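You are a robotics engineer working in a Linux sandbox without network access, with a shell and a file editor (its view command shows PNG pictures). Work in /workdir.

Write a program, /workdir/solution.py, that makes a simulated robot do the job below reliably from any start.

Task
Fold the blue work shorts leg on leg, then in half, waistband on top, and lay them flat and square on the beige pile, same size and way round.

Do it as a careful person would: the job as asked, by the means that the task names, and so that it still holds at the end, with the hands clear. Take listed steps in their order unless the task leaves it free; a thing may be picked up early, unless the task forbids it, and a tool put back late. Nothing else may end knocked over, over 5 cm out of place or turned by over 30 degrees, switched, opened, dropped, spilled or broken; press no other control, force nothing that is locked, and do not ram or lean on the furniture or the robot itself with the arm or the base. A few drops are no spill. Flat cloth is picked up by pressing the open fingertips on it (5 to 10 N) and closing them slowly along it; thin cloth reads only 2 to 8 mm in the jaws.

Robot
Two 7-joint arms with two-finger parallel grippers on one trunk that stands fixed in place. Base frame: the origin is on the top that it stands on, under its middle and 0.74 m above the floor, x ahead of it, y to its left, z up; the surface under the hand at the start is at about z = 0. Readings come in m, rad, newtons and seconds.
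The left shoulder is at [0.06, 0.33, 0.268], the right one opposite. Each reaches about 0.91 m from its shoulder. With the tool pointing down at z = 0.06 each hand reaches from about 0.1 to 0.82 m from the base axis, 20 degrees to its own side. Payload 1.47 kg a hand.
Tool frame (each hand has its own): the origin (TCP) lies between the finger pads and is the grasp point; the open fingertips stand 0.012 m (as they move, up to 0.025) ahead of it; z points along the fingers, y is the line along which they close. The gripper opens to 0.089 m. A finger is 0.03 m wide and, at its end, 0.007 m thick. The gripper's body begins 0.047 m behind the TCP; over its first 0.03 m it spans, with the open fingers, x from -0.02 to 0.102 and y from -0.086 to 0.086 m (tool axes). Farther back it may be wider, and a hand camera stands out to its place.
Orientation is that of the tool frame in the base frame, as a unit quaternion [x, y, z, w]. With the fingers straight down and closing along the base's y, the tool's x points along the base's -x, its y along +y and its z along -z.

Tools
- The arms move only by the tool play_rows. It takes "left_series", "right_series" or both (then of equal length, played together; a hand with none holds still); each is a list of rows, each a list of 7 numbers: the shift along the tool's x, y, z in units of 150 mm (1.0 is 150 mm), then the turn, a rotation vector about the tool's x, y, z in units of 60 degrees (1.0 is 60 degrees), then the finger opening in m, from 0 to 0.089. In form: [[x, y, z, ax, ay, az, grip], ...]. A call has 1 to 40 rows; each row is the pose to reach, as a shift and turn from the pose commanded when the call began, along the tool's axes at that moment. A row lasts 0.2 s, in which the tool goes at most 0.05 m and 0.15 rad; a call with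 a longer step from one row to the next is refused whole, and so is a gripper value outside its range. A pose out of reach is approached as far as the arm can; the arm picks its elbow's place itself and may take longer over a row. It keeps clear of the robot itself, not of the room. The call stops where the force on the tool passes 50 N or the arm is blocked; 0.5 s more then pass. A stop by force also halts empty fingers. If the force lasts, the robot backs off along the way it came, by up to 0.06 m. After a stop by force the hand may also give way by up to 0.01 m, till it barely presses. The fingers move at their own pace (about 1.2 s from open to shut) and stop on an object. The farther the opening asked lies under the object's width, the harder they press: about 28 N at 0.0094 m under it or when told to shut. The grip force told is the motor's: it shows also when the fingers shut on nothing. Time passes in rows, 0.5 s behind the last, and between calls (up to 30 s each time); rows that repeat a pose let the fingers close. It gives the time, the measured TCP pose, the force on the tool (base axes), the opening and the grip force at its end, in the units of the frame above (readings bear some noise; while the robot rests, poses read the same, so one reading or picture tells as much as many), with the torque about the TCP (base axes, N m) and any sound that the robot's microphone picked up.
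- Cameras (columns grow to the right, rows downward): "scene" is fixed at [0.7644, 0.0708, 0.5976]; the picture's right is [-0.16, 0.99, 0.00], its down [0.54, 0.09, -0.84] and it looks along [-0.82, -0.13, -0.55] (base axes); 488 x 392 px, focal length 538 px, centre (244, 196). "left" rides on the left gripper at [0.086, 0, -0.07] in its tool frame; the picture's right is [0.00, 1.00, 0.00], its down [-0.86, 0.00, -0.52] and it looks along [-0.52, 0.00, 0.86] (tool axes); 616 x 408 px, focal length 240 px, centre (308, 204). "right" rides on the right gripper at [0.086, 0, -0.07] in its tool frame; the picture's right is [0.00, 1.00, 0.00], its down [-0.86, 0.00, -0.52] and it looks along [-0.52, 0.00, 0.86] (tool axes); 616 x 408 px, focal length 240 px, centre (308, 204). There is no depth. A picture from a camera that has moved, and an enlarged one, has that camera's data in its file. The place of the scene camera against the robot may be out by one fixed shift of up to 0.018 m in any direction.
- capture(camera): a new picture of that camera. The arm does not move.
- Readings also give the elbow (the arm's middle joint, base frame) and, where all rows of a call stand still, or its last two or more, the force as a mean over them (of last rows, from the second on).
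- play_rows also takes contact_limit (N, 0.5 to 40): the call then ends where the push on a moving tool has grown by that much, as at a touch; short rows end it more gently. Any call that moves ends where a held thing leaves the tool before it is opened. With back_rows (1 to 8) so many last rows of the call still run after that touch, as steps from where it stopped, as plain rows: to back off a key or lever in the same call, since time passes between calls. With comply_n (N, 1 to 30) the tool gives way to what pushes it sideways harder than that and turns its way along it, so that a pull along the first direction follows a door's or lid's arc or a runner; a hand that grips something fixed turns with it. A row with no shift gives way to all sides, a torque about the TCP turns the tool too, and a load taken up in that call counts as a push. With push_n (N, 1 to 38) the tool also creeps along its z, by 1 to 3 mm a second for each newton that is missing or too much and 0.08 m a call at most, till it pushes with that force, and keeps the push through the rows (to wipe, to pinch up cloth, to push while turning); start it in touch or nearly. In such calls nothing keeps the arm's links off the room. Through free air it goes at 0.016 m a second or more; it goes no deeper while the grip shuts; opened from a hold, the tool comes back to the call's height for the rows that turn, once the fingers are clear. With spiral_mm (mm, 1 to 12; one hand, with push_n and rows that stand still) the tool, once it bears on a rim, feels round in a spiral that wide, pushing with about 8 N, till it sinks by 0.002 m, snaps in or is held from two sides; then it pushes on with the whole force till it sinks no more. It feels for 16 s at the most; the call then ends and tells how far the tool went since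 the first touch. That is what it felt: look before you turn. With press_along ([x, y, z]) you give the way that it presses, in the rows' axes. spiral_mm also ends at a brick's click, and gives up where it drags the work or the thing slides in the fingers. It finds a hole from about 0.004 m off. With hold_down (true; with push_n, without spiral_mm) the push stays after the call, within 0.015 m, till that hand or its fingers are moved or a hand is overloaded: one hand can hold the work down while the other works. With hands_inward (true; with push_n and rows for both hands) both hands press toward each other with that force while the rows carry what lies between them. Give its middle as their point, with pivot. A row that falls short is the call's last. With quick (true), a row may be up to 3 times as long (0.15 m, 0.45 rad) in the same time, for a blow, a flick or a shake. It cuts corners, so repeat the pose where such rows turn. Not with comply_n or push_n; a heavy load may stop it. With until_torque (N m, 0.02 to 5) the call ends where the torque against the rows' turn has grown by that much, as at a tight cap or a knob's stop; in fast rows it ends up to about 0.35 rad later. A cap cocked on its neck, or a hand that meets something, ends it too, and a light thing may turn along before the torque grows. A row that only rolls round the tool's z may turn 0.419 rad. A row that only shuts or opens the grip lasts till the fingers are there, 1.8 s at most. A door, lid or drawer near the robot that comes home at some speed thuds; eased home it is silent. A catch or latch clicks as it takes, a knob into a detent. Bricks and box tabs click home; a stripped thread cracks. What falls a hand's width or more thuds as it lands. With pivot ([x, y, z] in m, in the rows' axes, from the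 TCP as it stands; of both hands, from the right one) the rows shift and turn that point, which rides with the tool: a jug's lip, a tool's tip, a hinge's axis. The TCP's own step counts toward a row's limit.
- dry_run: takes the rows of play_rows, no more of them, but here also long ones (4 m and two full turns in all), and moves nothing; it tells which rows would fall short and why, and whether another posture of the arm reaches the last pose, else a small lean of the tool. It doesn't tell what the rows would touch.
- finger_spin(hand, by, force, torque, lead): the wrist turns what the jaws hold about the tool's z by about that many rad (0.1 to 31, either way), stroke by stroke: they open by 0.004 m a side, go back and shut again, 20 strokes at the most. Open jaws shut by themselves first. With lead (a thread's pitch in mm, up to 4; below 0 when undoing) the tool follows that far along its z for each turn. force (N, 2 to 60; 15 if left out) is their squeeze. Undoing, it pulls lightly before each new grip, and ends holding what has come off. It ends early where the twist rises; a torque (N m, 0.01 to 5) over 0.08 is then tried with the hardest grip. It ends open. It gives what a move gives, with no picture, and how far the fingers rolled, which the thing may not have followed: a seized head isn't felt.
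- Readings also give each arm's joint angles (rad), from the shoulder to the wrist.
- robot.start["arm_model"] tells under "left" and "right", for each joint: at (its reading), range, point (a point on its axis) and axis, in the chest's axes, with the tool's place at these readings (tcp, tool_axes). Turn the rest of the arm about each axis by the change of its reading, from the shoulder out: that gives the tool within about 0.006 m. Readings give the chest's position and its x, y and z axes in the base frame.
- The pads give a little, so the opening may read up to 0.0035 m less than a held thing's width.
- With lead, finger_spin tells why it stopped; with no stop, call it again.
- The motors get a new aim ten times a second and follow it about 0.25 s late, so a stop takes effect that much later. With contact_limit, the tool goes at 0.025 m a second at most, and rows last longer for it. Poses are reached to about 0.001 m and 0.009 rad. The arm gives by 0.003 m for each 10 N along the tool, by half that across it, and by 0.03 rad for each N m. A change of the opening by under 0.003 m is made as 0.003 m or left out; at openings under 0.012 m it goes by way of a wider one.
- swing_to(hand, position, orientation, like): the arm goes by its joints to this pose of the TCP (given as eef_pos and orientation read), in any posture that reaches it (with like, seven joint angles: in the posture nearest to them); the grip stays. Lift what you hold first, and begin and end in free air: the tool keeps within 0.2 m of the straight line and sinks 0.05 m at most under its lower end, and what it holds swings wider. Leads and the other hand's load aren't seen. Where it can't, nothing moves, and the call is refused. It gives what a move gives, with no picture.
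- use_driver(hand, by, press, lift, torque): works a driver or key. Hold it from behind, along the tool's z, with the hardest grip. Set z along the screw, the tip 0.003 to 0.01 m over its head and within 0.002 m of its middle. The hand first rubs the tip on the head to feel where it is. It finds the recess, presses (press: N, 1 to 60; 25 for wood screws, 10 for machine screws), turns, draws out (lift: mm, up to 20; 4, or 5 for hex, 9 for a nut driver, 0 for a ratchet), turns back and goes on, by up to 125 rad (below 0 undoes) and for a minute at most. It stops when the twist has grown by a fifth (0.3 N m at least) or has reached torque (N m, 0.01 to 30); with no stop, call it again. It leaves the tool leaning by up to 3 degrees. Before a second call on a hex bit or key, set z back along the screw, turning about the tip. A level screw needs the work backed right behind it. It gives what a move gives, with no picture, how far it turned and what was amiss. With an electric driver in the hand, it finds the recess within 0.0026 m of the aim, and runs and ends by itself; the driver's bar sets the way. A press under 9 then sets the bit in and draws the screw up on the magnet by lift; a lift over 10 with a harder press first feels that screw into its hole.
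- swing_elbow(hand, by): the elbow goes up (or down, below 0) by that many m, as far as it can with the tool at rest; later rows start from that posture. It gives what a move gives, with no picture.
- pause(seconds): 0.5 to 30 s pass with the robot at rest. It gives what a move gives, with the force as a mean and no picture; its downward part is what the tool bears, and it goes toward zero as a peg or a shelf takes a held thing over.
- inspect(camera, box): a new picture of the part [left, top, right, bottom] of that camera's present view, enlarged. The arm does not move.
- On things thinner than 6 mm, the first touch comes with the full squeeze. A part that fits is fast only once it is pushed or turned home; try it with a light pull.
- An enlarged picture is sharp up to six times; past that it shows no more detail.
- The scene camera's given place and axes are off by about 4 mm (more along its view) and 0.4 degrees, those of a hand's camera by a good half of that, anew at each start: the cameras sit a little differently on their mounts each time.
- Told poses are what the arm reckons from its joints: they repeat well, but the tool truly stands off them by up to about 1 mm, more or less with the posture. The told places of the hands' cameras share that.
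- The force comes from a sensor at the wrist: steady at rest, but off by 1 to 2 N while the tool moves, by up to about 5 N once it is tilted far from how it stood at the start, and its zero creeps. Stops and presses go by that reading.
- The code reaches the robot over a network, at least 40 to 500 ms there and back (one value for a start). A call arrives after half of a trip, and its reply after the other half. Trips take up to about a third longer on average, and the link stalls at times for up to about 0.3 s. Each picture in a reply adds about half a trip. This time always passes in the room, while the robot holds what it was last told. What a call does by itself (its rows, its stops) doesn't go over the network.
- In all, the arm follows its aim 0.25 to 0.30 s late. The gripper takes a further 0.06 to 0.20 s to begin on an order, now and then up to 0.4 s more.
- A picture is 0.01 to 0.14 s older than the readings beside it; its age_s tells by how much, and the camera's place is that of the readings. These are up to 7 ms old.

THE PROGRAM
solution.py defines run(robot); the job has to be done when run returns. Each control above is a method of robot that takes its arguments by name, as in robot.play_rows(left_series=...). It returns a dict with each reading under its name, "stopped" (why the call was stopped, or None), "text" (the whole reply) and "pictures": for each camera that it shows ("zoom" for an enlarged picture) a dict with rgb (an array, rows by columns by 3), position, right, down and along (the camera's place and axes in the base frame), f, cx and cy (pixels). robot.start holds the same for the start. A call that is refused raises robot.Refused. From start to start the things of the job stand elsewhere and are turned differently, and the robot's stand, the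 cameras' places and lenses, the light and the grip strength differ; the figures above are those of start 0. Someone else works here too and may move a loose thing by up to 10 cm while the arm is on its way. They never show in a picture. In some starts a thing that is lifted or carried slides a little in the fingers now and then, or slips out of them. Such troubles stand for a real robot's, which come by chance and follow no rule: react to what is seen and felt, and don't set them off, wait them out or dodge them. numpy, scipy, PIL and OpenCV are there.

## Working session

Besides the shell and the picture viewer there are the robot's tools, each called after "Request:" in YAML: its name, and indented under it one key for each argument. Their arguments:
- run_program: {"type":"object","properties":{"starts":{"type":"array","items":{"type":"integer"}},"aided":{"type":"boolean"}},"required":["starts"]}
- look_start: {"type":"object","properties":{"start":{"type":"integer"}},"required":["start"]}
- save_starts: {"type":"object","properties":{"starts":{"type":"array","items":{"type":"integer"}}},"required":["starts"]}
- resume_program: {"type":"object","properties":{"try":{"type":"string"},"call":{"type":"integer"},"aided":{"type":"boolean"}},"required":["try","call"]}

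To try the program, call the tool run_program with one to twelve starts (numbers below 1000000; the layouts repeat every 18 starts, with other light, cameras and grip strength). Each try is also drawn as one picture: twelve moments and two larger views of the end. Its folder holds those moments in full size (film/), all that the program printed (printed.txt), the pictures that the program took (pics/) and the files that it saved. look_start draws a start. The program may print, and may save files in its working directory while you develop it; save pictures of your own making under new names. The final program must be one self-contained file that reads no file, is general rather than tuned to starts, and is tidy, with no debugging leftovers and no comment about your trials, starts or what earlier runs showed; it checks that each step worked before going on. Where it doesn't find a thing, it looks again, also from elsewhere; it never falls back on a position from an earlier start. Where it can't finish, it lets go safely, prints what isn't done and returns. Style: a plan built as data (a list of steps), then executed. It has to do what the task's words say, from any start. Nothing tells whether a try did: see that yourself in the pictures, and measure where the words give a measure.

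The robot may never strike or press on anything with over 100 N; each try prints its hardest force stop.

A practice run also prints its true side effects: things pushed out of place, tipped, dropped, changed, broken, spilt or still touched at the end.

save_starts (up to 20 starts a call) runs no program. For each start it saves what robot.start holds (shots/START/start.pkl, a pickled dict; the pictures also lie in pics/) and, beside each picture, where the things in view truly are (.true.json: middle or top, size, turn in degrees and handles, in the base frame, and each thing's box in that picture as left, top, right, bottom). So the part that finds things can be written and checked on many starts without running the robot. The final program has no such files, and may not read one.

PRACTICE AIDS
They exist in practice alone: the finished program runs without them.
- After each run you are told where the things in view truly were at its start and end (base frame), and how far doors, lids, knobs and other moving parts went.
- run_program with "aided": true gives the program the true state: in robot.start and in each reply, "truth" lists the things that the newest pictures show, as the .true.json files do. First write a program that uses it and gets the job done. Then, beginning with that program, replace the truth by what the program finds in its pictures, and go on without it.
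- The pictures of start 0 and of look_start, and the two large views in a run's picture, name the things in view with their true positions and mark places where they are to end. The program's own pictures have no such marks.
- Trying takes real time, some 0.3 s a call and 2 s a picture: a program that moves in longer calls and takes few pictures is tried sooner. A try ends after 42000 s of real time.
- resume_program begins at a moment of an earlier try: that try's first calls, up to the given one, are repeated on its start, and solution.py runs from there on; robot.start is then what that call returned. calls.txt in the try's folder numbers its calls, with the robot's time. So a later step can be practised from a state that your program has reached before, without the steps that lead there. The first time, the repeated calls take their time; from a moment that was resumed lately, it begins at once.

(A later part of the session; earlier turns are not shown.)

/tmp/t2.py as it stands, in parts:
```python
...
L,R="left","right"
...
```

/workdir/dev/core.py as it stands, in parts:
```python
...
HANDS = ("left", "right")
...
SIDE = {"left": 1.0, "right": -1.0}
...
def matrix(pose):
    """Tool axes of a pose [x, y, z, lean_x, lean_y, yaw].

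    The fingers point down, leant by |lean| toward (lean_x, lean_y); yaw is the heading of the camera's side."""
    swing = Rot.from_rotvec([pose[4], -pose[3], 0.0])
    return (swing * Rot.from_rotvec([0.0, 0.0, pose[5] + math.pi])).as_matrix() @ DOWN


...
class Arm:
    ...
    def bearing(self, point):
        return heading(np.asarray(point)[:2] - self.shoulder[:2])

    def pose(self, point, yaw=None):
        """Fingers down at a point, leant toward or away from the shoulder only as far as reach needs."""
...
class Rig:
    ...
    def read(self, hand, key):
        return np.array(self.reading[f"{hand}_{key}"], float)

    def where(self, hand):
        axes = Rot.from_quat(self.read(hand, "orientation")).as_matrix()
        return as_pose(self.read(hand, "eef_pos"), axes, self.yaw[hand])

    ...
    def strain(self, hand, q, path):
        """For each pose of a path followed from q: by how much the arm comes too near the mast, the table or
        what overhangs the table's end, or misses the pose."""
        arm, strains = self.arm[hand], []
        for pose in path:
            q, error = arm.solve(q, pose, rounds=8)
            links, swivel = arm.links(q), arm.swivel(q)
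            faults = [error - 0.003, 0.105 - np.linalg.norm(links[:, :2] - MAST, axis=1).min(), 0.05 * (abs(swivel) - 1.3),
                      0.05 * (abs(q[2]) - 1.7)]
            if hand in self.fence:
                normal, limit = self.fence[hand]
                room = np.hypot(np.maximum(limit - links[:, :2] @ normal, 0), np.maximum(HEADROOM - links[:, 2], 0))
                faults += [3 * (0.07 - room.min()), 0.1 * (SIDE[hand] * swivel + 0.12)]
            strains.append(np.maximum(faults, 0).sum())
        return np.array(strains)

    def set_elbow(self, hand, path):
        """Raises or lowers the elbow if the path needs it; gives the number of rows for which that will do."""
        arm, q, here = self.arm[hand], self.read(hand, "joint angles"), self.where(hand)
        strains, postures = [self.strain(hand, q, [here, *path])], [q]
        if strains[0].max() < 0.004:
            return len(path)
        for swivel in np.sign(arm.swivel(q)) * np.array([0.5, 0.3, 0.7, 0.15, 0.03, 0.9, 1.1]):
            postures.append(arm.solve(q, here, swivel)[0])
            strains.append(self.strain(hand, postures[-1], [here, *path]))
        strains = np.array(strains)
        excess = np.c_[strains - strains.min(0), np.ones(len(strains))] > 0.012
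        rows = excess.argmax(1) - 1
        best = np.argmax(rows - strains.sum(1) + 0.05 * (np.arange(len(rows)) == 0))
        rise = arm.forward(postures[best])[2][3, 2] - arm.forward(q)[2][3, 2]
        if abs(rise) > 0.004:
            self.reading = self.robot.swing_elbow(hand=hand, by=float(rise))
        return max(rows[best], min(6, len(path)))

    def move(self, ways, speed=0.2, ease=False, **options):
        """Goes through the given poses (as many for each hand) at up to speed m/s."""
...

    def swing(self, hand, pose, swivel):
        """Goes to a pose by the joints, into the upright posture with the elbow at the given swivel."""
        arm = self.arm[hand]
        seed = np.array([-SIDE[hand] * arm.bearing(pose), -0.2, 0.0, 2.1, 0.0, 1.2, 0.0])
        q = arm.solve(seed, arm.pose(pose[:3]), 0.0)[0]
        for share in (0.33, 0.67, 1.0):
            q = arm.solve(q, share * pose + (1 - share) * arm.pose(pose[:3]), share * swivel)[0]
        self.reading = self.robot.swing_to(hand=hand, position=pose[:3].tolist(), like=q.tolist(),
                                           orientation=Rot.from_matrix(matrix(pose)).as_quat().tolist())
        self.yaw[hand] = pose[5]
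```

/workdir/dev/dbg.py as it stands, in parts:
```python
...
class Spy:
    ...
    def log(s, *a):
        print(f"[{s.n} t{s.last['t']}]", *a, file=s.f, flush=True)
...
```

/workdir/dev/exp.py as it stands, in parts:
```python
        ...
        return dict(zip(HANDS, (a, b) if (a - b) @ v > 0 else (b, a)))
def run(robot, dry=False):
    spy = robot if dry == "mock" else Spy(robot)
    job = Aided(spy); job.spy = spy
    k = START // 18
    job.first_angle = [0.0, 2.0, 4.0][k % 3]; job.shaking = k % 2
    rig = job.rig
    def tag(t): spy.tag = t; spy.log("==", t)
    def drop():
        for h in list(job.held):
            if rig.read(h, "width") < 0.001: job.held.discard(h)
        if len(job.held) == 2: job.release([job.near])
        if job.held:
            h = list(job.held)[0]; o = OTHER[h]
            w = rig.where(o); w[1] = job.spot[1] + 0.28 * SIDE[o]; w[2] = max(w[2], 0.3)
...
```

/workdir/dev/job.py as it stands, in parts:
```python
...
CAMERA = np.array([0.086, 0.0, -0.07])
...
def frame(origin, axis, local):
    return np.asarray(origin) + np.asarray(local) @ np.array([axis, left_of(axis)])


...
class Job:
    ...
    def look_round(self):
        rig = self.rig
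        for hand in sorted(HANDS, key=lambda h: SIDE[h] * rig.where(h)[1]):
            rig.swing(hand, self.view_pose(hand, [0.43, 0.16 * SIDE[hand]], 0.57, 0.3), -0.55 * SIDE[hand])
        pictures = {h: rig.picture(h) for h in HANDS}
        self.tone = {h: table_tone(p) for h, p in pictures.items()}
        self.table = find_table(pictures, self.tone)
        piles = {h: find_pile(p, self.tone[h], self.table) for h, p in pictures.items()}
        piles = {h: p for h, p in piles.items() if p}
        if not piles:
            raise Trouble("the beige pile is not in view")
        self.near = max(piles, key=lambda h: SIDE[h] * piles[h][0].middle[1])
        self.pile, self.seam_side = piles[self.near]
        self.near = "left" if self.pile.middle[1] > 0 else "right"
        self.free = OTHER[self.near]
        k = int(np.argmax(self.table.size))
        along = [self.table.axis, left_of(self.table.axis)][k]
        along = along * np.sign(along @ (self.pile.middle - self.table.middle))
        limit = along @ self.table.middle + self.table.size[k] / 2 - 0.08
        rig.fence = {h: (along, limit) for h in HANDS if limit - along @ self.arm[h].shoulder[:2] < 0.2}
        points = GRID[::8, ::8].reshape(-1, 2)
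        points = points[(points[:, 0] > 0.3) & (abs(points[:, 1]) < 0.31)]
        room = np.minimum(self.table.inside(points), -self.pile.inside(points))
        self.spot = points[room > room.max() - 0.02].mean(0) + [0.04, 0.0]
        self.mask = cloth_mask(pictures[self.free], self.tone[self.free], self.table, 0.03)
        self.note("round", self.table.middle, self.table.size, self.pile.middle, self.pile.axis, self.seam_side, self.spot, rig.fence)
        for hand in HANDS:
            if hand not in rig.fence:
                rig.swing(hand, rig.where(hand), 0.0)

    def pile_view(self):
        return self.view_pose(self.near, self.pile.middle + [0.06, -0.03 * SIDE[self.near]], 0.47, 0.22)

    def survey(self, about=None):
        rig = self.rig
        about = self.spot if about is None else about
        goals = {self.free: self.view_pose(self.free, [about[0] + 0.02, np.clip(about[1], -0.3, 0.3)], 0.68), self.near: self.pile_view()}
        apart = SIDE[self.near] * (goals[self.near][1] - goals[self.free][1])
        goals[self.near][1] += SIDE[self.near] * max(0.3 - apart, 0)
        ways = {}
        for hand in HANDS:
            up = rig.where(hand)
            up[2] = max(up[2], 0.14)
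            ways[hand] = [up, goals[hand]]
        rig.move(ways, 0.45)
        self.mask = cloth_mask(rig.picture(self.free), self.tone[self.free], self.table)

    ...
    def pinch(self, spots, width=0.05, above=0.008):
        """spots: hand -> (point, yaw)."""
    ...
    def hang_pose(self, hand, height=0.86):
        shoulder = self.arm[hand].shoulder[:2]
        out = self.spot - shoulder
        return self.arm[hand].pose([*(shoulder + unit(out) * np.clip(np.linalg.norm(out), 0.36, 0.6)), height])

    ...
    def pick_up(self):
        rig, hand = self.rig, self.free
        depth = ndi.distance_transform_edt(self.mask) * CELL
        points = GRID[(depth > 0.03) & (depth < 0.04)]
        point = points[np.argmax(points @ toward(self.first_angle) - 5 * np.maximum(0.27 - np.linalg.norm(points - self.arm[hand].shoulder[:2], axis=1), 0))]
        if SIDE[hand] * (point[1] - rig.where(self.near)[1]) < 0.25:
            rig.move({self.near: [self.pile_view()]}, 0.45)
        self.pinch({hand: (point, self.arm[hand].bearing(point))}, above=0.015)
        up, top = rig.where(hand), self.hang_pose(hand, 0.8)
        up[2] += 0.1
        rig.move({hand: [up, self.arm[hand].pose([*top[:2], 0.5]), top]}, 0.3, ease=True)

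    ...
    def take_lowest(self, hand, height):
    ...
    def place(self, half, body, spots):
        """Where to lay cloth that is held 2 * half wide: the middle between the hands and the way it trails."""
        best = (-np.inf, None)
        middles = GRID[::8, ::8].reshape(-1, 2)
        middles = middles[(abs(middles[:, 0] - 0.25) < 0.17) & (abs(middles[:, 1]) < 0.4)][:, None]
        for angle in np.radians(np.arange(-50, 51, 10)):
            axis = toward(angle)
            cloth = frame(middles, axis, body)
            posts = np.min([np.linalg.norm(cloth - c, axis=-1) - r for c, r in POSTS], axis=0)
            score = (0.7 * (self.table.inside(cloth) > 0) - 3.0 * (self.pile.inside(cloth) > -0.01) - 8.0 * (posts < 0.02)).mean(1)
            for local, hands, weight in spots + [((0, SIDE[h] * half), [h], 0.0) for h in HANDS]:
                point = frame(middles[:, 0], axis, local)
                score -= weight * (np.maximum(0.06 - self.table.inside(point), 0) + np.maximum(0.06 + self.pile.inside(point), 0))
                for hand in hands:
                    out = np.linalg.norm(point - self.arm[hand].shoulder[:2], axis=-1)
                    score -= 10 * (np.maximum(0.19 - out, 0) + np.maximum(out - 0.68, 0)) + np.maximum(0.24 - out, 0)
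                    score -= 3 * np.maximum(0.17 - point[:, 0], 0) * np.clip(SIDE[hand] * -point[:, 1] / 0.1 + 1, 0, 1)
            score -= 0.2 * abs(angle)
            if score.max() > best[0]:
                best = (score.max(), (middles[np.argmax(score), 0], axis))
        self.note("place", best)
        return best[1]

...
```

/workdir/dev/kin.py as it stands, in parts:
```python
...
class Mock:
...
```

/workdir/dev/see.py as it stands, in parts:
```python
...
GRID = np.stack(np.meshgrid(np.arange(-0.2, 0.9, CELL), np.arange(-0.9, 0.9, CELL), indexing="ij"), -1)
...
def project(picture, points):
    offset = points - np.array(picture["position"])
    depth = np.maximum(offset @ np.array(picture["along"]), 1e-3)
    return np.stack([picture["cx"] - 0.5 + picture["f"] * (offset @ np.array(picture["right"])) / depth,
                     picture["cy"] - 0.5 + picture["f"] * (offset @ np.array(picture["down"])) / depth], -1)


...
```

```bash
cd /workdir/dev; H=left T=waist,legs,pile S=2 python3 mockrun.py 7 2>&1 | cut -c1-200 | tail -n +13
```

```text
waist  79.2 tcp[0.37 0.03 0.29] el[-0.06  0.2   0.51] wr[0.26 0.06 0.52] y 0.00 sw-0.79 q[-0.6 -0.7  1.1  2.1  0.6  1.3 -0. ] e0.000
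waist  79.6 tcp[ 0.43 -0.06  0.19] el[0.05 0.15 0.51] wr[ 0.34 -0.03  0.44] y 0.00 sw-0.57 q[-1.2 -0.6  1.9  1.9  0.6  1.1 -0.2] e0.000
waist  80.0 tcp[ 0.48 -0.16  0.1 ] el[0.14 0.08 0.41] wr[ 0.42 -0.12  0.35] y 0.00 sw-0.66 q[-1.7 -0.9  2.3  1.3  0.7  1.2 -0.5] e0.000
waist  85.2 tcp[ 0.48 -0.16  0.06] el[0.12 0.05 0.35] wr[ 0.41 -0.13  0.3 ] y 0.00 sw-1.10 q[-1.6 -1.2  1.9  1.3  1.2  1.3 -0.7] e0.000
waist  86.4 tcp[ 0.48 -0.16  0.03] el[0.12 0.05 0.34] wr[ 0.41 -0.14  0.28] y 0.00 sw-1.10 q[-1.6 -1.3  1.9  1.3  1.2  1.3 -0.7] e0.000
waist  86.8 tcp[ 0.48 -0.16  0.03] el[0.12 0.05 0.34] wr[ 0.41 -0.14  0.28] y 0.00 sw-1.10 q[-1.6 -1.3  1.9  1.3  1.2  1.3 -0.7] e0.000
waist  87.2 tcp[ 0.48 -0.16  0.03] el[0.12 0.05 0.34] wr[ 0.41 -0.14  0.28] y 0.00 sw-1.10 q[-1.6 -1.3  1.9  1.3  1.2  1.3 -0.7] e0.000
waist  88.4 tcp[ 0.48 -0.16  0.08] el[0.12 0.05 0.36] wr[ 0.41 -0.13  0.33] y 0.00 sw-1.10 q[-1.6 -1.2  1.9  1.3  1.1  1.4 -0.7] e0.000
waist  88.8 tcp[ 0.48 -0.17  0.17] el[0.1  0.06 0.39] wr[ 0.4  -0.13  0.41] y 0.00 sw-1.10 q[-1.5 -1.1  1.8  1.3  1.1  1.4 -0.6] e0.000
waist  89.2 tcp[ 0.48 -0.18  0.26] el[0.1  0.08 0.42] wr[ 0.38 -0.12  0.49] y 0.00 sw-1.10 q[-1.5 -1.   1.7  1.2  1.1  1.5 -0.5] e0.000
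waist  89.6 tcp[ 0.47 -0.2   0.35] el[0.1  0.1  0.45] wr[ 0.36 -0.11  0.57] y-0.07 sw-1.12 q[-1.5 -0.9  1.6  1.1  1.1  1.5 -0.3] e0.000
waist  90.0 tcp[ 0.47 -0.21  0.44] el[0.09 0.11 0.47] wr[ 0.33 -0.08  0.62] y 0.01 sw-1.12 q[-1.5 -0.8  1.6  1.1  1.1  1.4 -0.2] e0.000
waist  90.4 tcp[ 0.46 -0.23  0.53] el[0.08 0.12 0.48] wr[ 0.31 -0.07  0.66] y 0.06 sw-1.13 q[-1.4 -0.8  1.5  1.1  1.2  1.3 -0.1] e0.000
waist  90.8 tcp[ 0.46 -0.24  0.58] el[0.07 0.13 0.49] wr[ 0.3  -0.06  0.68] y 0.06 sw-1.14 q[-1.4 -0.8  1.5  1.   1.2  1.2 -0.1] e0.000
waist  92.8 tcp[ 0.46 -0.21  0.58] el[0.08 0.13 0.49] wr[ 0.3  -0.05  0.69] y 0.07 sw-1.14 q[-1.4 -0.7  1.5  1.   1.2  1.3 -0.1] e0.000
waist  94.0 tcp[ 0.41 -0.22  0.55] el[0.06 0.14 0.49] wr[ 0.27 -0.06  0.7 ] y 0.07 sw-1.13 q[-1.3 -0.7  1.4  1.   1.1  1.4 -0. ] e0.000
waist  94.4 tcp[ 0.41 -0.22  0.55] el[0.06 0.14 0.49] wr[ 0.27 -0.06  0.7 ] y 0.07 sw-1.12 q[-1.3 -0.7  1.4  1.   1.1  1.4 -0. ] e0.000
waist  95.6 tcp[ 0.47 -0.22  0.58] el[0.08 0.13 0.49] wr[ 0.31 -0.05  0.68] y 0.07 sw-1.12 q[-1.4 -0.7  1.5  1.   1.2  1.2 -0.1] e0.000
waist  96.0 tcp[ 0.53 -0.22  0.58] el[0.1  0.12 0.48] wr[ 0.35 -0.06  0.65] y 0.06 sw-1.12 q[-1.5 -0.8  1.5  1.   1.3  1.  -0.2] e0.000
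waist  99.2 tcp[ 0.55 -0.22  0.57] el[0.11 0.14 0.49] wr[ 0.36 -0.06  0.64] y 0.07 sw-0.88 q[-1.6 -0.7  1.8  1.1  1.1  0.9 -0.2] e0.000
waist  99.6 tcp[ 0.54 -0.22  0.5 ] el[0.1  0.13 0.49] wr[ 0.36 -0.07  0.61] y 0.03 sw-0.87 q[-1.5 -0.7  1.8  1.2  1.   0.9 -0.2] e0.000
waist 100.0 tcp[ 0.53 -0.22  0.43] el[0.1  0.12 0.48] wr[ 0.37 -0.08  0.57] y-0.01 sw-0.87 q[-1.5 -0.7  1.8  1.2  1.   1.  -0.2] e0.000
waist 100.4 tcp[ 0.53 -0.22  0.35] el[0.1  0.11 0.46] wr[ 0.38 -0.1   0.53] y 0.00 sw-0.88 q[-1.5 -0.8  1.9  1.2  1.   1.1 -0.2] e0.000
waist 100.8 tcp[ 0.52 -0.22  0.28] el[0.12 0.09 0.43] wr[ 0.39 -0.12  0.48] y 0.00 sw-0.90 q[-1.6 -0.9  1.9  1.2  1.   1.2 -0.1] e0.000
waist 101.2 tcp[ 0.51 -0.22  0.2 ] el[0.14 0.08 0.4 ] wr[ 0.41 -0.14  0.43] y 0.00 sw-0.93 q[-1.7 -1.   2.   1.1  1.   1.3 -0.1] e0.000
waist 101.6 tcp[ 0.46 -0.22  0.15] el[0.11 0.07 0.4 ] wr[ 0.38 -0.16  0.39] y 0.00 sw-0.91 q[-1.6 -1.   2.   1.2  0.9  1.3 -0.1] e0.000
waist 102.0 tcp[ 0.4  -0.22  0.1 ] el[0.07 0.06 0.39] wr[ 0.33 -0.17  0.35] y 0.00 sw-0.90 q[-1.4 -1.   2.   1.4  0.9  1.3 -0. ] e0.000
waist 105.2 tcp[ 0.33 -0.22  0.07] el[0.08 0.09 0.45] wr[ 0.28 -0.16  0.31] y 0.00 sw-0.45 q[-1.5 -0.8  2.5  1.6  0.6  1.   0.2] e0.000
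waist 105.6 tcp[ 0.27 -0.22  0.04] el[0.05 0.1  0.45] wr[ 0.22 -0.16  0.29] y 0.00 sw-0.43 q[-1.4 -0.8  2.5  1.7  0.6  0.9  0.3] e0.000
waist 106.8 tcp[ 0.26 -0.22  0.04] el[0.05 0.1  0.45] wr[ 0.21 -0.16  0.28] y 0.00 sw-0.43 q[-1.4 -0.7  2.5  1.7  0.6  0.9  0.3] e0.000
waist 110.0 tcp[ 0.26 -0.22  0.14] el[0.03 0.13 0.48] wr[ 0.21 -0.16  0.39] y 0.00 sw-0.48 q[-1.2 -0.6  2.3  1.7  0.5  1.1  0.3] e0.000
waist 110.4 tcp[ 0.28 -0.1   0.22] el[0.06 0.26 0.56] wr[ 0.22 -0.04  0.46] y 0.31 sw-0.13 q[-0.7 -0.1  1.8  2.   0.1  1.   0.7] e0.000
waist 110.8 tcp[0.29 0.01 0.3 ] el[0.16 0.43 0.53] wr[0.25 0.09 0.54] y 0.26 sw 0.61 q[-1.   0.6  2.3  2.2 -0.6  1.4  1.2] e0.000
waist 112.0 tcp[0.31 0.13 0.38] el[0.14 0.51 0.49] wr[0.24 0.2  0.62] y 0.36 sw 0.91 q[-1.3  0.9  2.6  2.2 -0.7  1.7  1.3] e0.000
legs 126.4 tcp[0.31 0.13 0.38] el[-0.02  0.44  0.53] wr[0.21 0.19 0.61] y 0.40 sw 0.10 q[-2.2  0.7  3.1  2.2 -0.2  1.4  0.9] e0.003
legs 126.8 tcp[0.31 0.13 0.38] el[-0.02  0.44  0.53] wr[0.21 0.19 0.61] y 0.40 sw 0.10 q[-2.2  0.7  3.1  2.2 -0.2  1.4  0.9] e0.000
legs 127.2 tcp[0.31 0.13 0.38] el[-0.02  0.44  0.53] wr[0.21 0.19 0.61] y 0.40 sw 0.10 q[-2.2  0.7  3.1  2.2 -0.2  1.4  0.9] e0.000
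legs 127.6 tcp[0.31 0.13 0.38] el[-0.02  0.44  0.53] wr[0.21 0.19 0.61] y 0.40 sw 0.10 q[-2.2  0.7  3.1  2.2 -0.2  1.4  0.9] e0.000
pile 128.8 tcp[0.31 0.08 0.34] el[0.01 0.42 0.55] wr[0.22 0.14 0.57] y 0.43 sw 0.07 q[-2.1  0.5  3.1  2.3 -0.2  1.3  1.1] e0.007
pile 129.2 tcp[ 0.29 -0.04  0.24] el[0.07 0.33 0.57] wr[0.23 0.03 0.48] y 0.38 sw 0.02 q[-2.   0.2  3.1  2.2 -0.1  1.1  1.5] e0.002
pile 129.6 tcp[ 0.27 -0.15  0.15] el[0.1  0.21 0.54] wr[ 0.23 -0.08  0.39] y 0.26 sw-0.02 q[-1.9 -0.3  3.1  2.  -0.   0.9  1.9] e0.001
pile 132.8 tcp[ 0.26 -0.21  0.08] el[0.03 0.11 0.47] wr[ 0.21 -0.15  0.32] y 0.00 sw-0.51 q[-1.2 -0.7  2.3  1.7  0.6  1.   1.6] e0.000
pile 133.2 tcp[ 0.26 -0.21  0.03] el[0.03 0.1  0.45] wr[ 0.21 -0.15  0.28] y 0.00 sw-0.52 q[-1.3 -0.8  2.4  1.8  0.7  0.9  1.6] e0.000
pile 134.4 tcp[ 0.26 -0.21  0.03] el[0.03 0.1  0.45] wr[ 0.21 -0.15  0.28] y 0.00 sw-0.52 q[-1.3 -0.8  2.4  1.8  0.7  0.9  1.6] e0.000
pile 134.8 tcp[ 0.26 -0.21  0.03] el[0.03 0.1  0.45] wr[ 0.21 -0.15  0.28] y 0.00 sw-0.52 q[-1.3 -0.8  2.4  1.8  0.7  0.9  1.6] e0.000
pile 136.0 tcp[ 0.26 -0.21  0.05] el[0.03 0.1  0.46] wr[ 0.21 -0.15  0.3 ] y 0.00 sw-0.51 q[-1.3 -0.8  2.3  1.8  0.7  0.9  1.6] e0.000
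pile 136.4 tcp[ 0.26 -0.21  0.13] el[0.03 0.13 0.48] wr[ 0.21 -0.15  0.38] y 0.00 sw-0.49 q[-1.2 -0.6  2.3  1.7  0.6  1.   1.7] e0.000
pile 136.8 tcp[ 0.28 -0.23  0.22] el[0.04 0.15 0.5 ] wr[ 0.22 -0.14  0.46] y 0.00 sw-0.47 q[-1.2 -0.5  2.2  1.6  0.5  1.1  1.7] e0.000
pile 140.0 tcp[ 0.3  -0.24  0.32] el[0.01 0.12 0.47] wr[ 0.23 -0.15  0.54] y-0.15 sw-0.92 q[-1.1 -0.8  1.7  1.4  0.9  1.4  1.5] e0.000
pile 140.4 tcp[ 0.32 -0.26  0.41] el[0.05 0.12 0.48] wr[ 0.24 -0.14  0.62] y-0.01 sw-0.95 q[-1.3 -0.7  1.7  1.1  0.9  1.5  1.6] e0.000
pile 140.8 tcp[ 0.35 -0.27  0.49] el[0.04 0.14 0.5 ] wr[ 0.23 -0.11  0.65] y 0.06 sw-0.93 q[-1.2 -0.7  1.7  1.1  0.9  1.3  1.5] e0.000
pile 141.2 tcp[ 0.37 -0.29  0.58] el[0.04 0.15 0.5 ] wr[ 0.23 -0.09  0.67] y 0.07 sw-0.92 q[-1.2 -0.6  1.6  1.1  1.   1.1  1.5] e0.000
pile 141.6 tcp[ 0.38 -0.3   0.62] el[0.05 0.14 0.5 ] wr[ 0.24 -0.09  0.68] y 0.06 sw-0.93 q[-1.2 -0.6  1.7  1.   1.1  0.9  1.5] e0.000
pile 142.8 tcp[ 0.38 -0.3   0.62] el[0.05 0.14 0.5 ] wr[ 0.24 -0.09  0.67] y 0.07 sw-0.92 q[-1.2 -0.6  1.7  1.1  1.1  0.9  1.5] e0.000
pile 143.2 tcp[ 0.38 -0.3   0.62] el[0.05 0.14 0.5 ] wr[ 0.24 -0.09  0.67] y 0.07 sw-0.92 q[-1.2 -0.6  1.7  1.1  1.1  0.9  1.5] e0.000
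pile 143.6 tcp[ 0.38 -0.3   0.62] el[0.05 0.15 0.5 ] wr[ 0.24 -0.09  0.67] y 0.07 sw-0.91 q[-1.2 -0.6  1.7  1.1  1.1  0.9  1.5] e0.000
pile 144.0 tcp[ 0.38 -0.3   0.62] el[0.05 0.14 0.5 ] wr[ 0.24 -0.09  0.68] y 0.07 sw-0.92 q[-1.2 -0.6  1.7  1.   1.1  0.9  1.5] e0.000
pile 145.2 tcp[ 0.36 -0.27  0.62] el[0.03 0.17 0.51] wr[ 0.23 -0.06  0.7 ] y 0.13 sw-0.87 q[-1.1 -0.6  1.6  1.1  1.   1.   1.5] e0.000
pile 145.6 tcp[ 0.33 -0.2   0.62] el[0.01 0.2  0.53] wr[ 0.21 -0.01  0.74] y 0.17 sw-0.83 q[-0.8 -0.5  1.3  1.2  0.8  1.2  1.6] e0.000
pile 146.0 tcp[ 0.3  -0.13  0.62] el[-0.01  0.23  0.54] wr[0.18 0.04 0.77] y 0.24 sw-0.86 q[-0.6 -0.5  1.1  1.2  0.8  1.5  1.6] e0.000
pile 146.4 tcp[ 0.27 -0.06  0.62] el[-0.01  0.24  0.54] wr[0.16 0.09 0.8 ] y 0.25 sw-0.92 q[-0.5 -0.5  0.9  1.2  0.7  1.7  1.6] e0.000
pile 146.8 tcp[0.24 0.01 0.62] el[-0.02  0.25  0.55] wr[0.15 0.12 0.83] y 0.26 sw-0.99 q[-0.4 -0.5  0.7  1.2  0.6  2.   1.6] e0.000
pile 147.2 tcp[0.21 0.08 0.62] el[-0.02  0.26  0.55] wr[0.13 0.16 0.85] y 0.27 sw-1.07 q[-0.4 -0.5  0.6  1.1  0.5  2.2  1.6] e0.000
pile 147.6 tcp[0.19 0.13 0.62] el[-0.02  0.27  0.55] wr[0.11 0.18 0.86] y 0.27 sw-1.15 q[-0.4 -0.5  0.5  1.1  0.4  2.4  1.5] e0.000
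pile 148.8 tcp[0.18 0.15 0.61] el[-0.03  0.27  0.55] wr[0.11 0.18 0.86] y 0.27 sw-1.17 q[-0.4 -0.5  0.5  1.1  0.4  2.4  1.5] e0.000
pile 149.2 tcp[0.19 0.15 0.58] el[-0.05  0.26  0.54] wr[0.11 0.17 0.83] y 0.26 sw-1.20 q[-0.4 -0.6  0.5  1.3  0.4  2.4  1.4] e0.000
pile 149.6 tcp[0.22 0.16 0.55] el[-0.06  0.26  0.53] wr[0.14 0.18 0.8 ] y 0.25 sw-1.06 q[-0.3 -0.7  0.5  1.5  0.4  2.2  1.3] e0.000
pile 150.0 tcp[0.25 0.16 0.52] el[-0.07  0.26  0.53] wr[0.18 0.18 0.77] y 0.24 sw-0.92 q[-0.4 -0.7  0.5  1.6  0.3  2.1  1.3] e0.000
pile 150.4 tcp[0.28 0.17 0.49] el[-0.06  0.26  0.53] wr[0.21 0.19 0.74] y 0.24 sw-0.78 q[-0.4 -0.7  0.5  1.7  0.3  2.   1.2] e0.000
pile 150.8 tcp[0.32 0.18 0.46] el[-0.06  0.26  0.53] wr[0.24 0.19 0.71] y 0.24 sw-0.68 q[-0.4 -0.6  0.5  1.8  0.3  1.9  1.2] e0.000
pile 151.2 tcp[0.35 0.19 0.43] el[-0.05  0.26  0.54] wr[0.27 0.2  0.67] y 0.26 sw-0.58 q[-0.4 -0.6  0.5  1.9  0.3  1.8  1.2] e0.000
pile 151.6 tcp[0.38 0.2  0.39] el[-0.03  0.26  0.54] wr[0.3  0.21 0.64] y 0.26 sw-0.49 q[-0.4 -0.5  0.6  2.   0.3  1.6  1.2] e0.000
pile 152.0 tcp[0.41 0.21 0.36] el[-0.01  0.26  0.55] wr[0.33 0.21 0.61] y 0.27 sw-0.40 q[-0.5 -0.5  0.6  2.   0.3  1.5  1.1] e0.000
pile 152.4 tcp[0.44 0.21 0.33] el[0.02 0.27 0.56] wr[0.36 0.22 0.58] y 0.28 sw-0.30 q[-0.5 -0.4  0.6  2.   0.2  1.4  1.2] e0.000
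pile 152.8 tcp[0.45 0.22 0.31] el[0.03 0.28 0.56] wr[0.38 0.23 0.56] y 0.29 sw-0.25 q[-0.5 -0.3  0.7  2.   0.2  1.3  1.2] e0.000
pile 154.0 tcp[0.44 0.21 0.3 ] el[0.01 0.27 0.56] wr[0.36 0.22 0.54] y 0.28 sw-0.30 q[-0.5 -0.4  0.7  2.1  0.2  1.3  1.2] e0.000
pile 154.4 tcp[0.4  0.2  0.27] el[-0.03  0.26  0.54] wr[0.32 0.21 0.52] y 0.26 sw-0.40 q[-0.4 -0.5  0.6  2.3  0.3  1.3  1.1] e0.000
pile 154.8 tcp[0.36 0.19 0.25] el[-0.06  0.25  0.53] wr[0.28 0.2  0.49] y 0.00 sw-0.49 q[-0.3 -0.6  0.6  2.4  0.4  1.3  1.1] e0.000
pile 155.2 tcp[0.32 0.18 0.22] el[-0.09  0.26  0.51] wr[0.25 0.19 0.46] y 0.00 sw-0.57 q[-0.3 -0.7  0.7  2.6  0.5  1.2  1.2] e0.000
pile 155.6 tcp[0.29 0.17 0.18] el[-0.12  0.26  0.49] wr[0.21 0.18 0.43] y 0.00 sw-0.64 q[-0.2 -0.8  0.7  2.7  0.5  1.2  1.2] e0.000
pile 156.0 tcp[0.26 0.17 0.15] el[-0.15  0.28  0.48] wr[0.18 0.18 0.4 ] y 0.00 sw-0.71 q[-0.1 -0.9  0.8  2.8  0.6  1.2  1.2] e0.000
pile 156.4 tcp[0.23 0.16 0.11] el[-0.15  0.29  0.47] wr[0.16 0.17 0.36] y 0.00 sw-0.74 q[ 0.  -0.9  0.9  2.9  0.7  1.1  1.3] e0.000
pile 156.8 tcp[0.2  0.15 0.08] el[-0.15  0.3   0.48] wr[0.14 0.16 0.33] y 0.00 sw-0.74 q[ 0.1 -0.9  1.   2.9  0.8  1.   1.4] e0.000
pile 158.0 tcp[0.2  0.15 0.08] el[-0.15  0.3   0.48] wr[0.14 0.16 0.33] y 0.00 sw-0.73 q[ 0.1 -0.9  1.   3.   0.8  1.   1.4] e0.000
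pile 159.2 tcp[0.22 0.15 0.18] el[-0.17  0.32  0.46] wr[0.14 0.16 0.43] y 0.00 sw-0.80 q[ 0.1 -1.   0.7  2.8  0.6  1.3  1.2] e0.000
pile 159.6 tcp[0.25 0.14 0.26] el[-0.15  0.32  0.48] wr[0.16 0.16 0.5 ] y 0.00 sw-0.71 q[ 0.1 -0.9  0.6  2.6  0.4  1.4  0.9] e0.000
pile 160.0 tcp[0.29 0.13 0.34] el[-0.12  0.33  0.5 ] wr[0.18 0.16 0.57] y 0.25 sw-0.60 q[ 0.1 -0.8  0.4  2.3  0.2  1.4  0.6] e0.000
[('tipA', -0.038), ('tipA', -0.079), ('tipA', 0.02), ('wide', 0.064), ('wide', -0.014), ('wide', -0.038), ('wide', -0.024), ('waist', -0.047), ('waist', -0.049), ('waist', -0.128), ('waist', 0.015), (
```

```bash
cd /workdir/dev; python3 - <<'E'
s=open('core.py').read()
s=s.replace("0.105 - np.linalg.norm","0.095 - np.linalg.norm")
s=s.replace("0.05 * (abs(q[2]) - 1.7)]","0.02 * (abs(q[2]) - (2.2 if hand in self.fence else 1.5))]")
s=s.replace("np.c_[strains - strains.min(0), np.ones(len(strains))] > 0.012","np.c_[strains - strains[:, 0].min(), np.ones(len(strains))] > 0.015")
s=s.replace("if strains[0].max() < 0.004:","if strains[0].max() < 0.008:")
s=s.replace("return max(rows[best], min(6, len(path)))","return max(rows[best], min(5, len(path)))")
s=s.replace('''    def swing(self, hand, pose, swivel):
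        """Goes to a pose by the joints, into the upright posture with the elbow at the given swivel."""
        arm = self.arm[hand]
''','''    def swing(self, hand, pose, swivel=None):
        """Goes to a pose by the joints, into the upright posture with the elbow at the given swivel."""
        arm = self.arm[hand]
        if swivel is None:
            swivel = -0.6 * SIDE[hand] if hand in self.fence else 0.0
''')
open('core.py','w').write(s)
s=open('job.py').read()
s=s.replace('''        ways = {}
        for hand in HANDS:
            up = rig.where(hand)
            up[2] = max(up[2], 0.14)
            ways[hand] = [up, goals[hand]]
        rig.move(ways, 0.45)
''','''        low = {h: [np.r_[p[:2], 0.14, p[3:]]] for h in HANDS if (p := rig.where(h))[2] < 0.13}
        if low:
            rig.move(low, 0.22)
        for hand in (self.near, self.free):
            if np.linalg.norm(goals[hand] - rig.where(hand)) > 0.03:
                rig.swing(hand, goals[hand])
''')
s=s.replace('''            score -= 0.2 * abs(angle)''','''            for hand in HANDS:
                out = np.linalg.norm(frame(middles[:, 0], axis, (0.38, SIDE[hand] * half)) - self.arm[hand].shoulder[:2], axis=-1)
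                score -= 2 * np.maximum(out - 0.7, 0)
            score -= 0.2 * abs(angle)''')
s=s.replace('''        for hand in HANDS:
            if hand not in rig.fence:
                rig.swing(hand, rig.where(hand), 0.0)
''','''        rig.swing(self.free, self.arm[self.free].pose([*GRID[self.mask].mean(0), 0.25]))
''')
s=s.replace('''        if SIDE[hand] * (point[1] - rig.where(self.near)[1]) < 0.25:
            rig.move({self.near: [self.pile_view()]}, 0.45)
''','')
s=s.replace('''        rig.swing(self.free, self.arm[self.free].pose([*GRID[self.mask].mean(0), 0.25]))
''','''        rig.swing(self.near, self.pile_view())
''')
s=s.replace('''        self.pinch({hand: (point, self.arm[hand].bearing(point))}, above=0.015)''','''        rig.swing(hand, self.arm[hand].pose([*point, 0.2]))
        self.pinch({hand: (point, self.arm[hand].bearing(point))}, above=0.015)''')
open('job.py','w').write(s)
E
python3 mockrun.py 7 3 4 1 0 2 2>&1 | cut -c1-200
```

```text
LAYOUT 7
    round [ 0.2  -0.13] [0.7 1.1] [0.32 0.16] [0.97 0.26] 1 [ 0.34 -0.27] {'left': (array([-0.,  1.]), np.float64(0.34))}
    place (np.float64(0.6651304347826004), (array([ 0.16, -0.3 ]), array([1., 0.])))
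    place (np.float64(0.35432689734449163), (array([ 0.26, -0.24]), array([1., 0.])))
round      t  6.0 | l y 0.34 pole0.24 e0.000 v0.00 sw-0.60  0.1 -0.8  0.4  2.2  0.2  1.4  0.4 | r y 0.36 pole0.24 e0.000 v0.00 sw 0.55 -0.1 -0.6  0.4  1.9  0.2  1.5  0.3
pick       t 19.4                                                                               | r y 0.41 pole0.27 e0.000 v0.27 sw-0.21  0.5 -0.4 -0.1  1.1 -0.2  1.4  0.1
tipA       t 44.6 | l y 0.28 pole0.12 e0.000 v0.44 sw-0.61 -0.9 -0.3  1.6  1.0  0.9  0.4 -0.5 | r y 0.54 pole0.34 e0.000 v0.14 sw-0.02 -0.0 -0.0 -0.8  0.9  0.7  2.6  1.3
tipB       t 53.2                                                                               | r y 0.66 pole0.33 e0.000 v0.32 sw-0.13  0.4 -0.2 -0.6  2.7  1.2  1.4  0.7
wide       t 75.8 | l y 0.29 pole0.13 e0.001 v0.96 sw-0.60  0.1 -0.8  0.4  2.2  0.2  1.4  0.4 | r y 0.62 pole0.30 e0.000 v0.61 sw 0.00  0.2 -0.6  0.0  1.5 -0.0  1.9  0.1
waist      t106.0 | l y 0.27 pole0.13 e0.000 v0.43 sw-0.60  0.1 -0.8  0.4  2.2  0.2  1.4  0.4 | r y 0.41 pole0.33 e0.000 v0.42 sw 0.00  0.4 -0.4  0.0  1.4 -0.1  1.9  0.3
legs       t121.8                                                                               | r y 0.41 pole0.26 e0.000 v0.41 sw 0.00  0.4 -0.4  0.0  1.4 -0.1  1.9  0.3
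pile       t155.2 | l y 0.29 pole0.14 e0.000 v0.49 sw-0.60  0.1 -0.8  0.4  2.2  0.2  1.4  0.4 | r y 0.38 pole0.21 e0.000 v0.40 sw 0.00  0.4 -0.6  0.0  1.5 -0.1  1.9  0.3
[('tipA', -0.047), ('tipA', -0.016), ('tipA', -0.019), ('tipA', 0.07), ('waist', -0.047), ('pile', -0.01)]
LAYOUT 3
    round [ 0.25 -0.09] [0.7 1.1] [0.34 0.2 ] [0.99 0.14] 1 [ 0.34 -0.27] {'left': (array([-0.,  1.]), np.float64(0.385))}
    place (np.float64(0.677130434782605), (array([ 0.16, -0.26]), array([1., 0.])))
    place (np.float64(0.4304532096518398), (array([ 0.26, -0.24]), array([1., 0.])))
round      t  6.0 | l y 0.35 pole0.25 e0.000 v0.00 sw-0.60 -0.1 -0.8  0.4  2.2  0.2  1.4  0.2 | r y 0.36 pole0.09 e0.000 v0.00 sw 0.55 -0.1 -0.6  0.4  1.9  0.2  1.5  0.3
pick       t 19.4                                                                               | r y 0.41 pole0.27 e0.000 v0.26 sw-0.25  0.5 -0.4 -0.1  1.1 -0.2  1.4  0.1
tipA       t 42.6 | l y 0.32 pole0.12 e0.000 v0.44 sw-0.62 -0.9 -0.3  1.6  1.0  1.0  0.4 -0.5 | r y 0.54 pole0.34 e0.000 v0.14 sw-0.02  0.0 -0.0 -0.9  0.9  0.7  2.6  1.3
tipB       t 51.2                                                                               | r y 0.66 pole0.33 e0.000 v0.32 sw-0.15  0.4 -0.2 -0.6  2.7  1.2  1.4  0.7
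wide       t 75.8 | l y 0.29 pole0.14 e0.000 v0.83 sw-0.60 -0.1 -0.8  0.4  2.2  0.2  1.4  0.2 | r y 0.58 pole0.29 e0.000 v0.69 sw 0.00  0.4 -0.5  0.0  1.5 -0.1  1.9  0.3
waist      t105.8 | l y 0.27 pole0.12 e0.000 v0.39 sw-0.60 -0.1 -0.8  0.4  2.2  0.2  1.4  0.2 | r y 0.41 pole0.32 e0.000 v0.49 sw 0.00  0.4 -0.4  0.0  1.4 -0.1  1.9  0.3
legs       t121.6                                                                               | r y 0.41 pole0.26 e0.000 v0.41 sw 0.00  0.4 -0.4  0.0  1.4 -0.1  1.9  0.3
pile       t153.2 | l y 0.31 pole0.12 e0.000 v0.37 sw-0.60 -0.1 -0.8  0.4  2.2  0.2  1.4  0.2 | r y 0.37 pole0.20 e0.000 v0.40 sw 0.00  0.4 -0.6  0.0  1.5 -0.1  1.9  0.3
[('tipA', -0.021), ('tipA', -0.019), ('tipA', 0.07), ('wide', -0.026), ('waist', -0.045)]
LAYOUT 4
    round [0.25 0.01] [0.7 1.1] [0.35 0.24] [ 0.98 -0.21] 1 [ 0.34 -0.22] {'left': (array([-0.,  1.]), np.float64(0.48500000000000004))}
    place (np.float64(0.5705947382801164), (array([ 0.14, -0.22]), array([1., 0.])))
    place (np.float64(0.43046388084213194), (array([ 0.26, -0.24]), array([1., 0.])))
round      t  6.0 | l y 0.34 pole0.26 e0.000 v0.00 sw-0.60 -0.2 -0.8  0.4  2.3  0.3  1.4  0.1 | r y 0.39 pole0.20 e0.000 v0.00 sw 0.55 -0.1 -0.6  0.4  1.9  0.2  1.5  0.3
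pick       t 19.4                                                                               | r y 0.41 pole0.27 e0.000 v0.27 sw-0.15  0.6 -0.4 -0.1  1.1 -0.1  1.4  0.1
tipA       t 41.8 | l y 0.34 pole0.13 e0.000 v0.45 sw-0.59 -0.9 -0.3  1.6  1.0  0.9  0.4 -0.5 | r y 0.54 pole0.34 e0.000 v0.14 sw 0.04  0.0  0.0 -0.9  0.9  0.8  2.5  1.3
tipB       t 50.4                                                                               | r y 0.65 pole0.33 e0.000 v0.32 sw-0.10  0.5 -0.2 -0.6  2.6  1.3  1.4  0.7
wide       t 75.0 | l y 0.29 pole0.16 e0.000 v0.65 sw-0.60 -0.2 -0.8  0.4  2.3  0.3  1.4  0.1 | r y 0.54 pole0.28 e0.000 v0.53 sw 0.00  0.6 -0.5 -0.0  1.5 -0.2  2.0  0.5
waist      t105.0 | l y 0.25 pole0.11 e0.000 v0.37 sw-0.60 -0.2 -0.8  0.4  2.3  0.3  1.4  0.1 | r y 0.44 pole0.29 e0.000 v0.53 sw 0.00  0.4 -0.4 -0.0  1.4 -0.1  1.9  0.3
legs       t120.8                                                                               | r y 0.41 pole0.26 e0.000 v0.41 sw 0.00  0.4 -0.4 -0.0  1.4 -0.1  1.9  0.3
pile       t152.6 | l y 0.32 pole0.10 e0.000 v0.34 sw-0.60 -0.2 -0.8  0.4  2.3  0.3  1.4  0.1 | r y 0.40 pole0.16 e0.000 v0.40 sw 0.00  0.6 -0.5 -0.0  1.5 -0.2  2.0  0.5
[('tipA', 0.014), ('tipA', -0.043), ('tipA', 0.067), ('wide', -0.021), ('waist', -0.043)]
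LAYOUT 1
    round [0.25 0.11] [0.7 1.1] [0.38 0.38] [ 1.   -0.09] 1 [ 0.34 -0.1 ] {}
    place (np.float64(0.5117896921245708), (array([ 0.14, -0.14]), array([0.87, 0.5 ])))
    place (np.float64(0.48357041371691073), (array([0.16, 0.04]), array([ 0.87, -0.5 ])))
round      t  6.0 | l y 0.36 pole0.26 e0.000 v0.00 sw 0.00 -0.1 -0.7 -0.0  2.3  0.0  1.4 -0.1 | r y 0.43 pole0.26 e0.000 v0.00 sw 0.55 -0.1 -0.6  0.4  1.9  0.2  1.5  0.3
pick       t 19.4                                                                               | r y 0.41 pole0.25 e0.000 v0.22 sw-0.15  0.9 -0.4 -0.1  1.1 -0.1  1.4  0.1
tipA       t 35.0 | l y 0.38 pole0.23 e0.000 v0.26 sw-0.37 -0.1 -0.2  0.8  1.1  0.4  0.8 -0.2 | r y 0.46 pole0.31 e0.000 v0.14 sw-0.39  0.3 -0.3 -0.6  1.2  0.5  2.2  1.7
tipB       t 43.6                                                                               | r y 0.53 pole0.33 e0.000 v0.38 sw-0.10  0.9 -0.1 -0.7  2.6  1.5  1.2  0.7
wide       t 78.8 | l y 0.45 pole0.10 e0.000 v0.30 sw 0.00 -0.1 -0.7 -0.0  2.3  0.0  1.4 -0.1 | r y 0.42 pole0.21 e0.000 v0.57 sw 0.00  1.1 -0.2  0.0  1.2 -0.3  2.0  1.0
waist      t108.4 | l y 0.37 pole0.29 e0.000 v0.25 sw 0.00 -0.1 -0.7 -0.0  2.3  0.0  1.4 -0.1 | r y 0.46 pole0.12 e0.000 v0.52 sw 0.00  1.2 -0.2  0.0  1.2 -0.3  2.0  1.1
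legs       t124.2                                                                               | r y 0.45 pole0.13 e0.000 v0.42 sw 0.00  1.2 -0.2  0.0  1.2 -0.3  2.0  1.1
pile       t156.0 | l y 0.41 pole0.24 e0.000 v0.24 sw 0.00 -0.1 -0.7 -0.0  2.3  0.0  1.4 -0.1 | r y 0.44 pole0.17 e0.000 v0.41 sw 0.00  1.0 -0.3  0.0  1.3 -0.2  2.0  0.8
[('wide', 0.017)]
LAYOUT 0
    round [ 0.29 -0.17] [0.7 1.1] [ 0.31 -0.41] [-1.    0.02] 1 [0.36 0.06] {}
    place (np.float64(0.44409775181329364), (array([0.24, 0.1 ]), array([1., 0.])))
    place (np.float64(0.5623450442355693), (array([ 0.22, -0.  ]), array([1., 0.])))
round      t  6.0 | l y 0.43 pole0.26 e0.000 v0.00 sw-0.55 -0.1 -0.6  0.4  1.9  0.2  1.5  0.3 | r y 0.43 pole0.26 e0.000 v0.00 sw-0.00 -0.2 -1.0 -0.0  2.4  0.1  1.5 -0.2
pick       t 19.6 | l y 0.45 pole0.20 e0.000 v0.31 sw 0.17  1.0 -0.3 -0.1  1.1 -0.1  1.3  0.1                                                                              
tipA       t 35.4 | l y 0.42 pole0.30 e0.000 v0.16 sw 0.38  0.5 -0.3 -0.6  1.3  0.5  2.1  1.8 | r y 0.42 pole0.24 e0.000 v0.23 sw 0.54 -0.3 -0.3  0.8  1.1  0.6  0.9 -0.3
tipB       t 43.8 | l y 0.49 pole0.32 e0.000 v0.50 sw 0.11  1.1 -0.1 -1.0  2.6  1.4  1.3  0.7                                                                              
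wide       t 68.0 | l y 0.45 pole0.29 e0.000 v0.80 sw-0.00  0.7 -0.1  0.0  1.1 -0.2  1.9  0.6 | r y 0.40 pole0.22 e0.000 v0.67 sw-0.00 -0.2 -1.0 -0.0  2.4  0.1  1.5 -0.2
waist      t 97.2 | l y 0.43 pole0.23 e0.000 v0.41 sw 0.00  1.0  0.1  0.0  0.9 -0.3  2.0  0.9 | r y 0.37 pole0.26 e0.000 v0.34 sw-0.00 -0.2 -1.0 -0.0  2.4  0.1  1.5 -0.2
legs       t113.2 | l y 0.46 pole0.12 e0.000 v0.45 sw 0.00  1.0  0.1  0.0  0.9 -0.3  2.0  0.9                                                                              
pile       t144.6 | l y 0.42 pole0.14 e0.000 v0.53 sw-0.00  1.0 -0.2  0.0  1.2 -0.3  2.0  0.9 | r y 0.43 pole0.19 e0.000 v0.38 sw-0.00 -0.2 -1.0 -0.0  2.4  0.1  1.5 -0.2
[('wide', 0.009)]
LAYOUT 2
    round [0.27 0.12] [0.7 1.1] [0.48 0.34] [ 0.89 -0.45] 1 [ 0.35 -0.01] {}
    place (np.float64(0.39174139879075004), (array([0.1, 0.1]), array([ 0.87, -0.5 ])))
    place (np.float64(0.3781597502323112), (array([0.16, 0.04]), array([ 0.87, -0.5 ])))
round      t  6.0 | l y 0.35 pole0.26 e0.000 v0.00 sw-0.00  0.1 -0.4  0.0  2.0 -0.0  1.3  0.1 | r y 0.43 pole0.26 e0.000 v0.00 sw 0.55 -0.1 -0.6  0.4  1.9  0.2  1.5  0.3
pick       t 19.6                                                                               | r y 0.45 pole0.13 e0.000 v0.34 sw-0.18  1.2 -0.3 -0.2  1.1 -0.2  1.2  0.1
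tipA       t 35.0 | l y 0.44 pole0.26 e0.000 v0.22 sw-0.48  0.0 -0.3  0.5  1.1  0.5  1.0 -0.2 | r y 0.40 pole0.29 e0.000 v0.18 sw-0.47  0.7 -0.4 -0.5  1.4  0.4  2.0  2.0
tipB       t 43.6                                                                               | r y 0.44 pole0.32 e0.000 v0.47 sw 0.03  1.5  0.0 -1.0  2.5  1.8  1.1  0.7
wide       t 76.0 | l y 0.35 pole0.26 e0.000 v0.65 sw-0.00  0.1 -0.4  0.0  2.0 -0.0  1.3  0.1 | r y 0.47 pole0.02 e0.000 v0.35 sw 0.00  1.3 -0.1  0.0  1.1 -0.3  2.1  1.1
waist      t105.2 | l y 0.38 pole0.29 e0.000 v0.25 sw-0.00  0.1 -0.4  0.0  2.0 -0.0  1.3  0.1 | r y 0.46 pole0.13 e0.000 v0.54 sw 0.00  1.2 -0.2  0.0  1.2 -0.3  2.0  1.1
legs       t121.0                                                                               | r y 0.45 pole0.13 e0.000 v0.42 sw 0.00  1.2 -0.2  0.0  1.2 -0.3  2.0  1.1
pile       t153.0 | l y 0.42 pole0.25 e0.000 v0.24 sw-0.00  0.1 -0.4  0.0  2.0 -0.0  1.3  0.1 | r y 0.44 pole0.17 e0.000 v0.41 sw 0.00  1.0 -0.0  0.0  1.0 -0.3  2.0  1.0
[]
```

```bash
cd /workdir/dev; cat > /tmp/t5.py <<'E'
import sys,time; sys.path.insert(0,'/workdir/dev')
from job import *
from kin import Mock
m=Mock(3); j=Job(m); j.note=print; rig=j.rig
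j.tone={h:(0.0,150.) for h in HANDS}; j.spot=np.array([0.34,-0.27]); rig.fence={}
rig.swing("right", j.hang_pose("right",0.8)); rig.swing("left", j.arm["left"].pose([0.4,0.15,0.4]))
top=rig.where("right")[:3]
rs=np.random.RandomState(0); u=rs.rand(200000); r=rs.randn(200000,2); r/=np.linalg.norm(r,axis=1)[:,None]
P=np.c_[top[:2]+u[:,None]*[0.05,-0.04]+r*(0.12*np.minimum(u*1.5,(1-u)*3))[:,None]*[1,0.5], top[2]-0.55*u]
def pic(self,h):
    p=self.where(h); R=matrix(p)
    d=dict(position=p[:3]+R@CAMERA,right=R@[0,1,0],down=R@[-0.86,0,-0.52],along=R@[-0.52,0,0.86],f=240,cx=308,cy=204)
    im=np.full((408,616,3),150,np.uint8); px=np.rint(project(d,P)).astype(int); ok=(px[:,0]>=0)&(px[:,0]<616)&(px[:,1]>=0)&(px[:,1]<408)
    im[px[ok,1],px[ok,0]]=(50,80,130); d["rgb"]=im; ims.append(im); return d
ims=[]; Rig.picture=pic
t=time.time(); print(j.take_lowest("left",0.4), top+[0.05,-0.04,-0.55], time.time()-t)
cv2.imwrite('/tmp/m.png',np.hstack(ims)[...,::-1])
E
python3 /tmp/t5.py
cat > /workdir/solution.py <<'E'
import sys; sys.path.insert(0, "/workdir/dev")
from exp import run
E
python3 - <<'E'
s=open('/workdir/dev/exp.py').read()
s=s.replace('''def run(robot, dry=False):
    spy = robot if dry == "mock" else Spy(robot)
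''','''def run(robot, dry=False):
    spy = robot if dry == "mock" else Spy(robot)
    try: main(spy)
    except Exception: spy.log(traceback.format_exc()); print(traceback.format_exc())
def main(spy):
''')
open('/workdir/dev/exp.py','w').write(s)
E
python3 mockrun.py 3 | head -5
```

```text
tip1 [ 0.45766827 -0.31653193  0.25      ]
tip2 [ 0.4603658  -0.30469978  0.25      ]
took 0.004
0.529883931912892 [ 0.46196467 -0.29463589  0.24999357] 0.32428741455078125
LAYOUT 3
    round [ 0.25 -0.09] [0.7 1.1] [0.34 0.2 ] [0.99 0.14] 1 [ 0.34 -0.27] {'left': (array([-0.,  1.]), np.float64(0.385))}
    place (np.float64(0.677130434782605), (array([ 0.16, -0.26]), array([1., 0.])))
    place (np.float64(0.4304532096518398), (array([ 0.26, -0.24]), array([1., 0.])))
round      t  6.0 | l y 0.35 pole0.25 e0.000 v0.00 sw-0.60 -0.1 -0.8  0.4  2.2  0.2  1.4  0.2 | r y 0.36 pole0.09 e0.000 v0.00 sw 0.55 -0.1 -0.6  0.4  1.9  0.2  1.5  0.3
```

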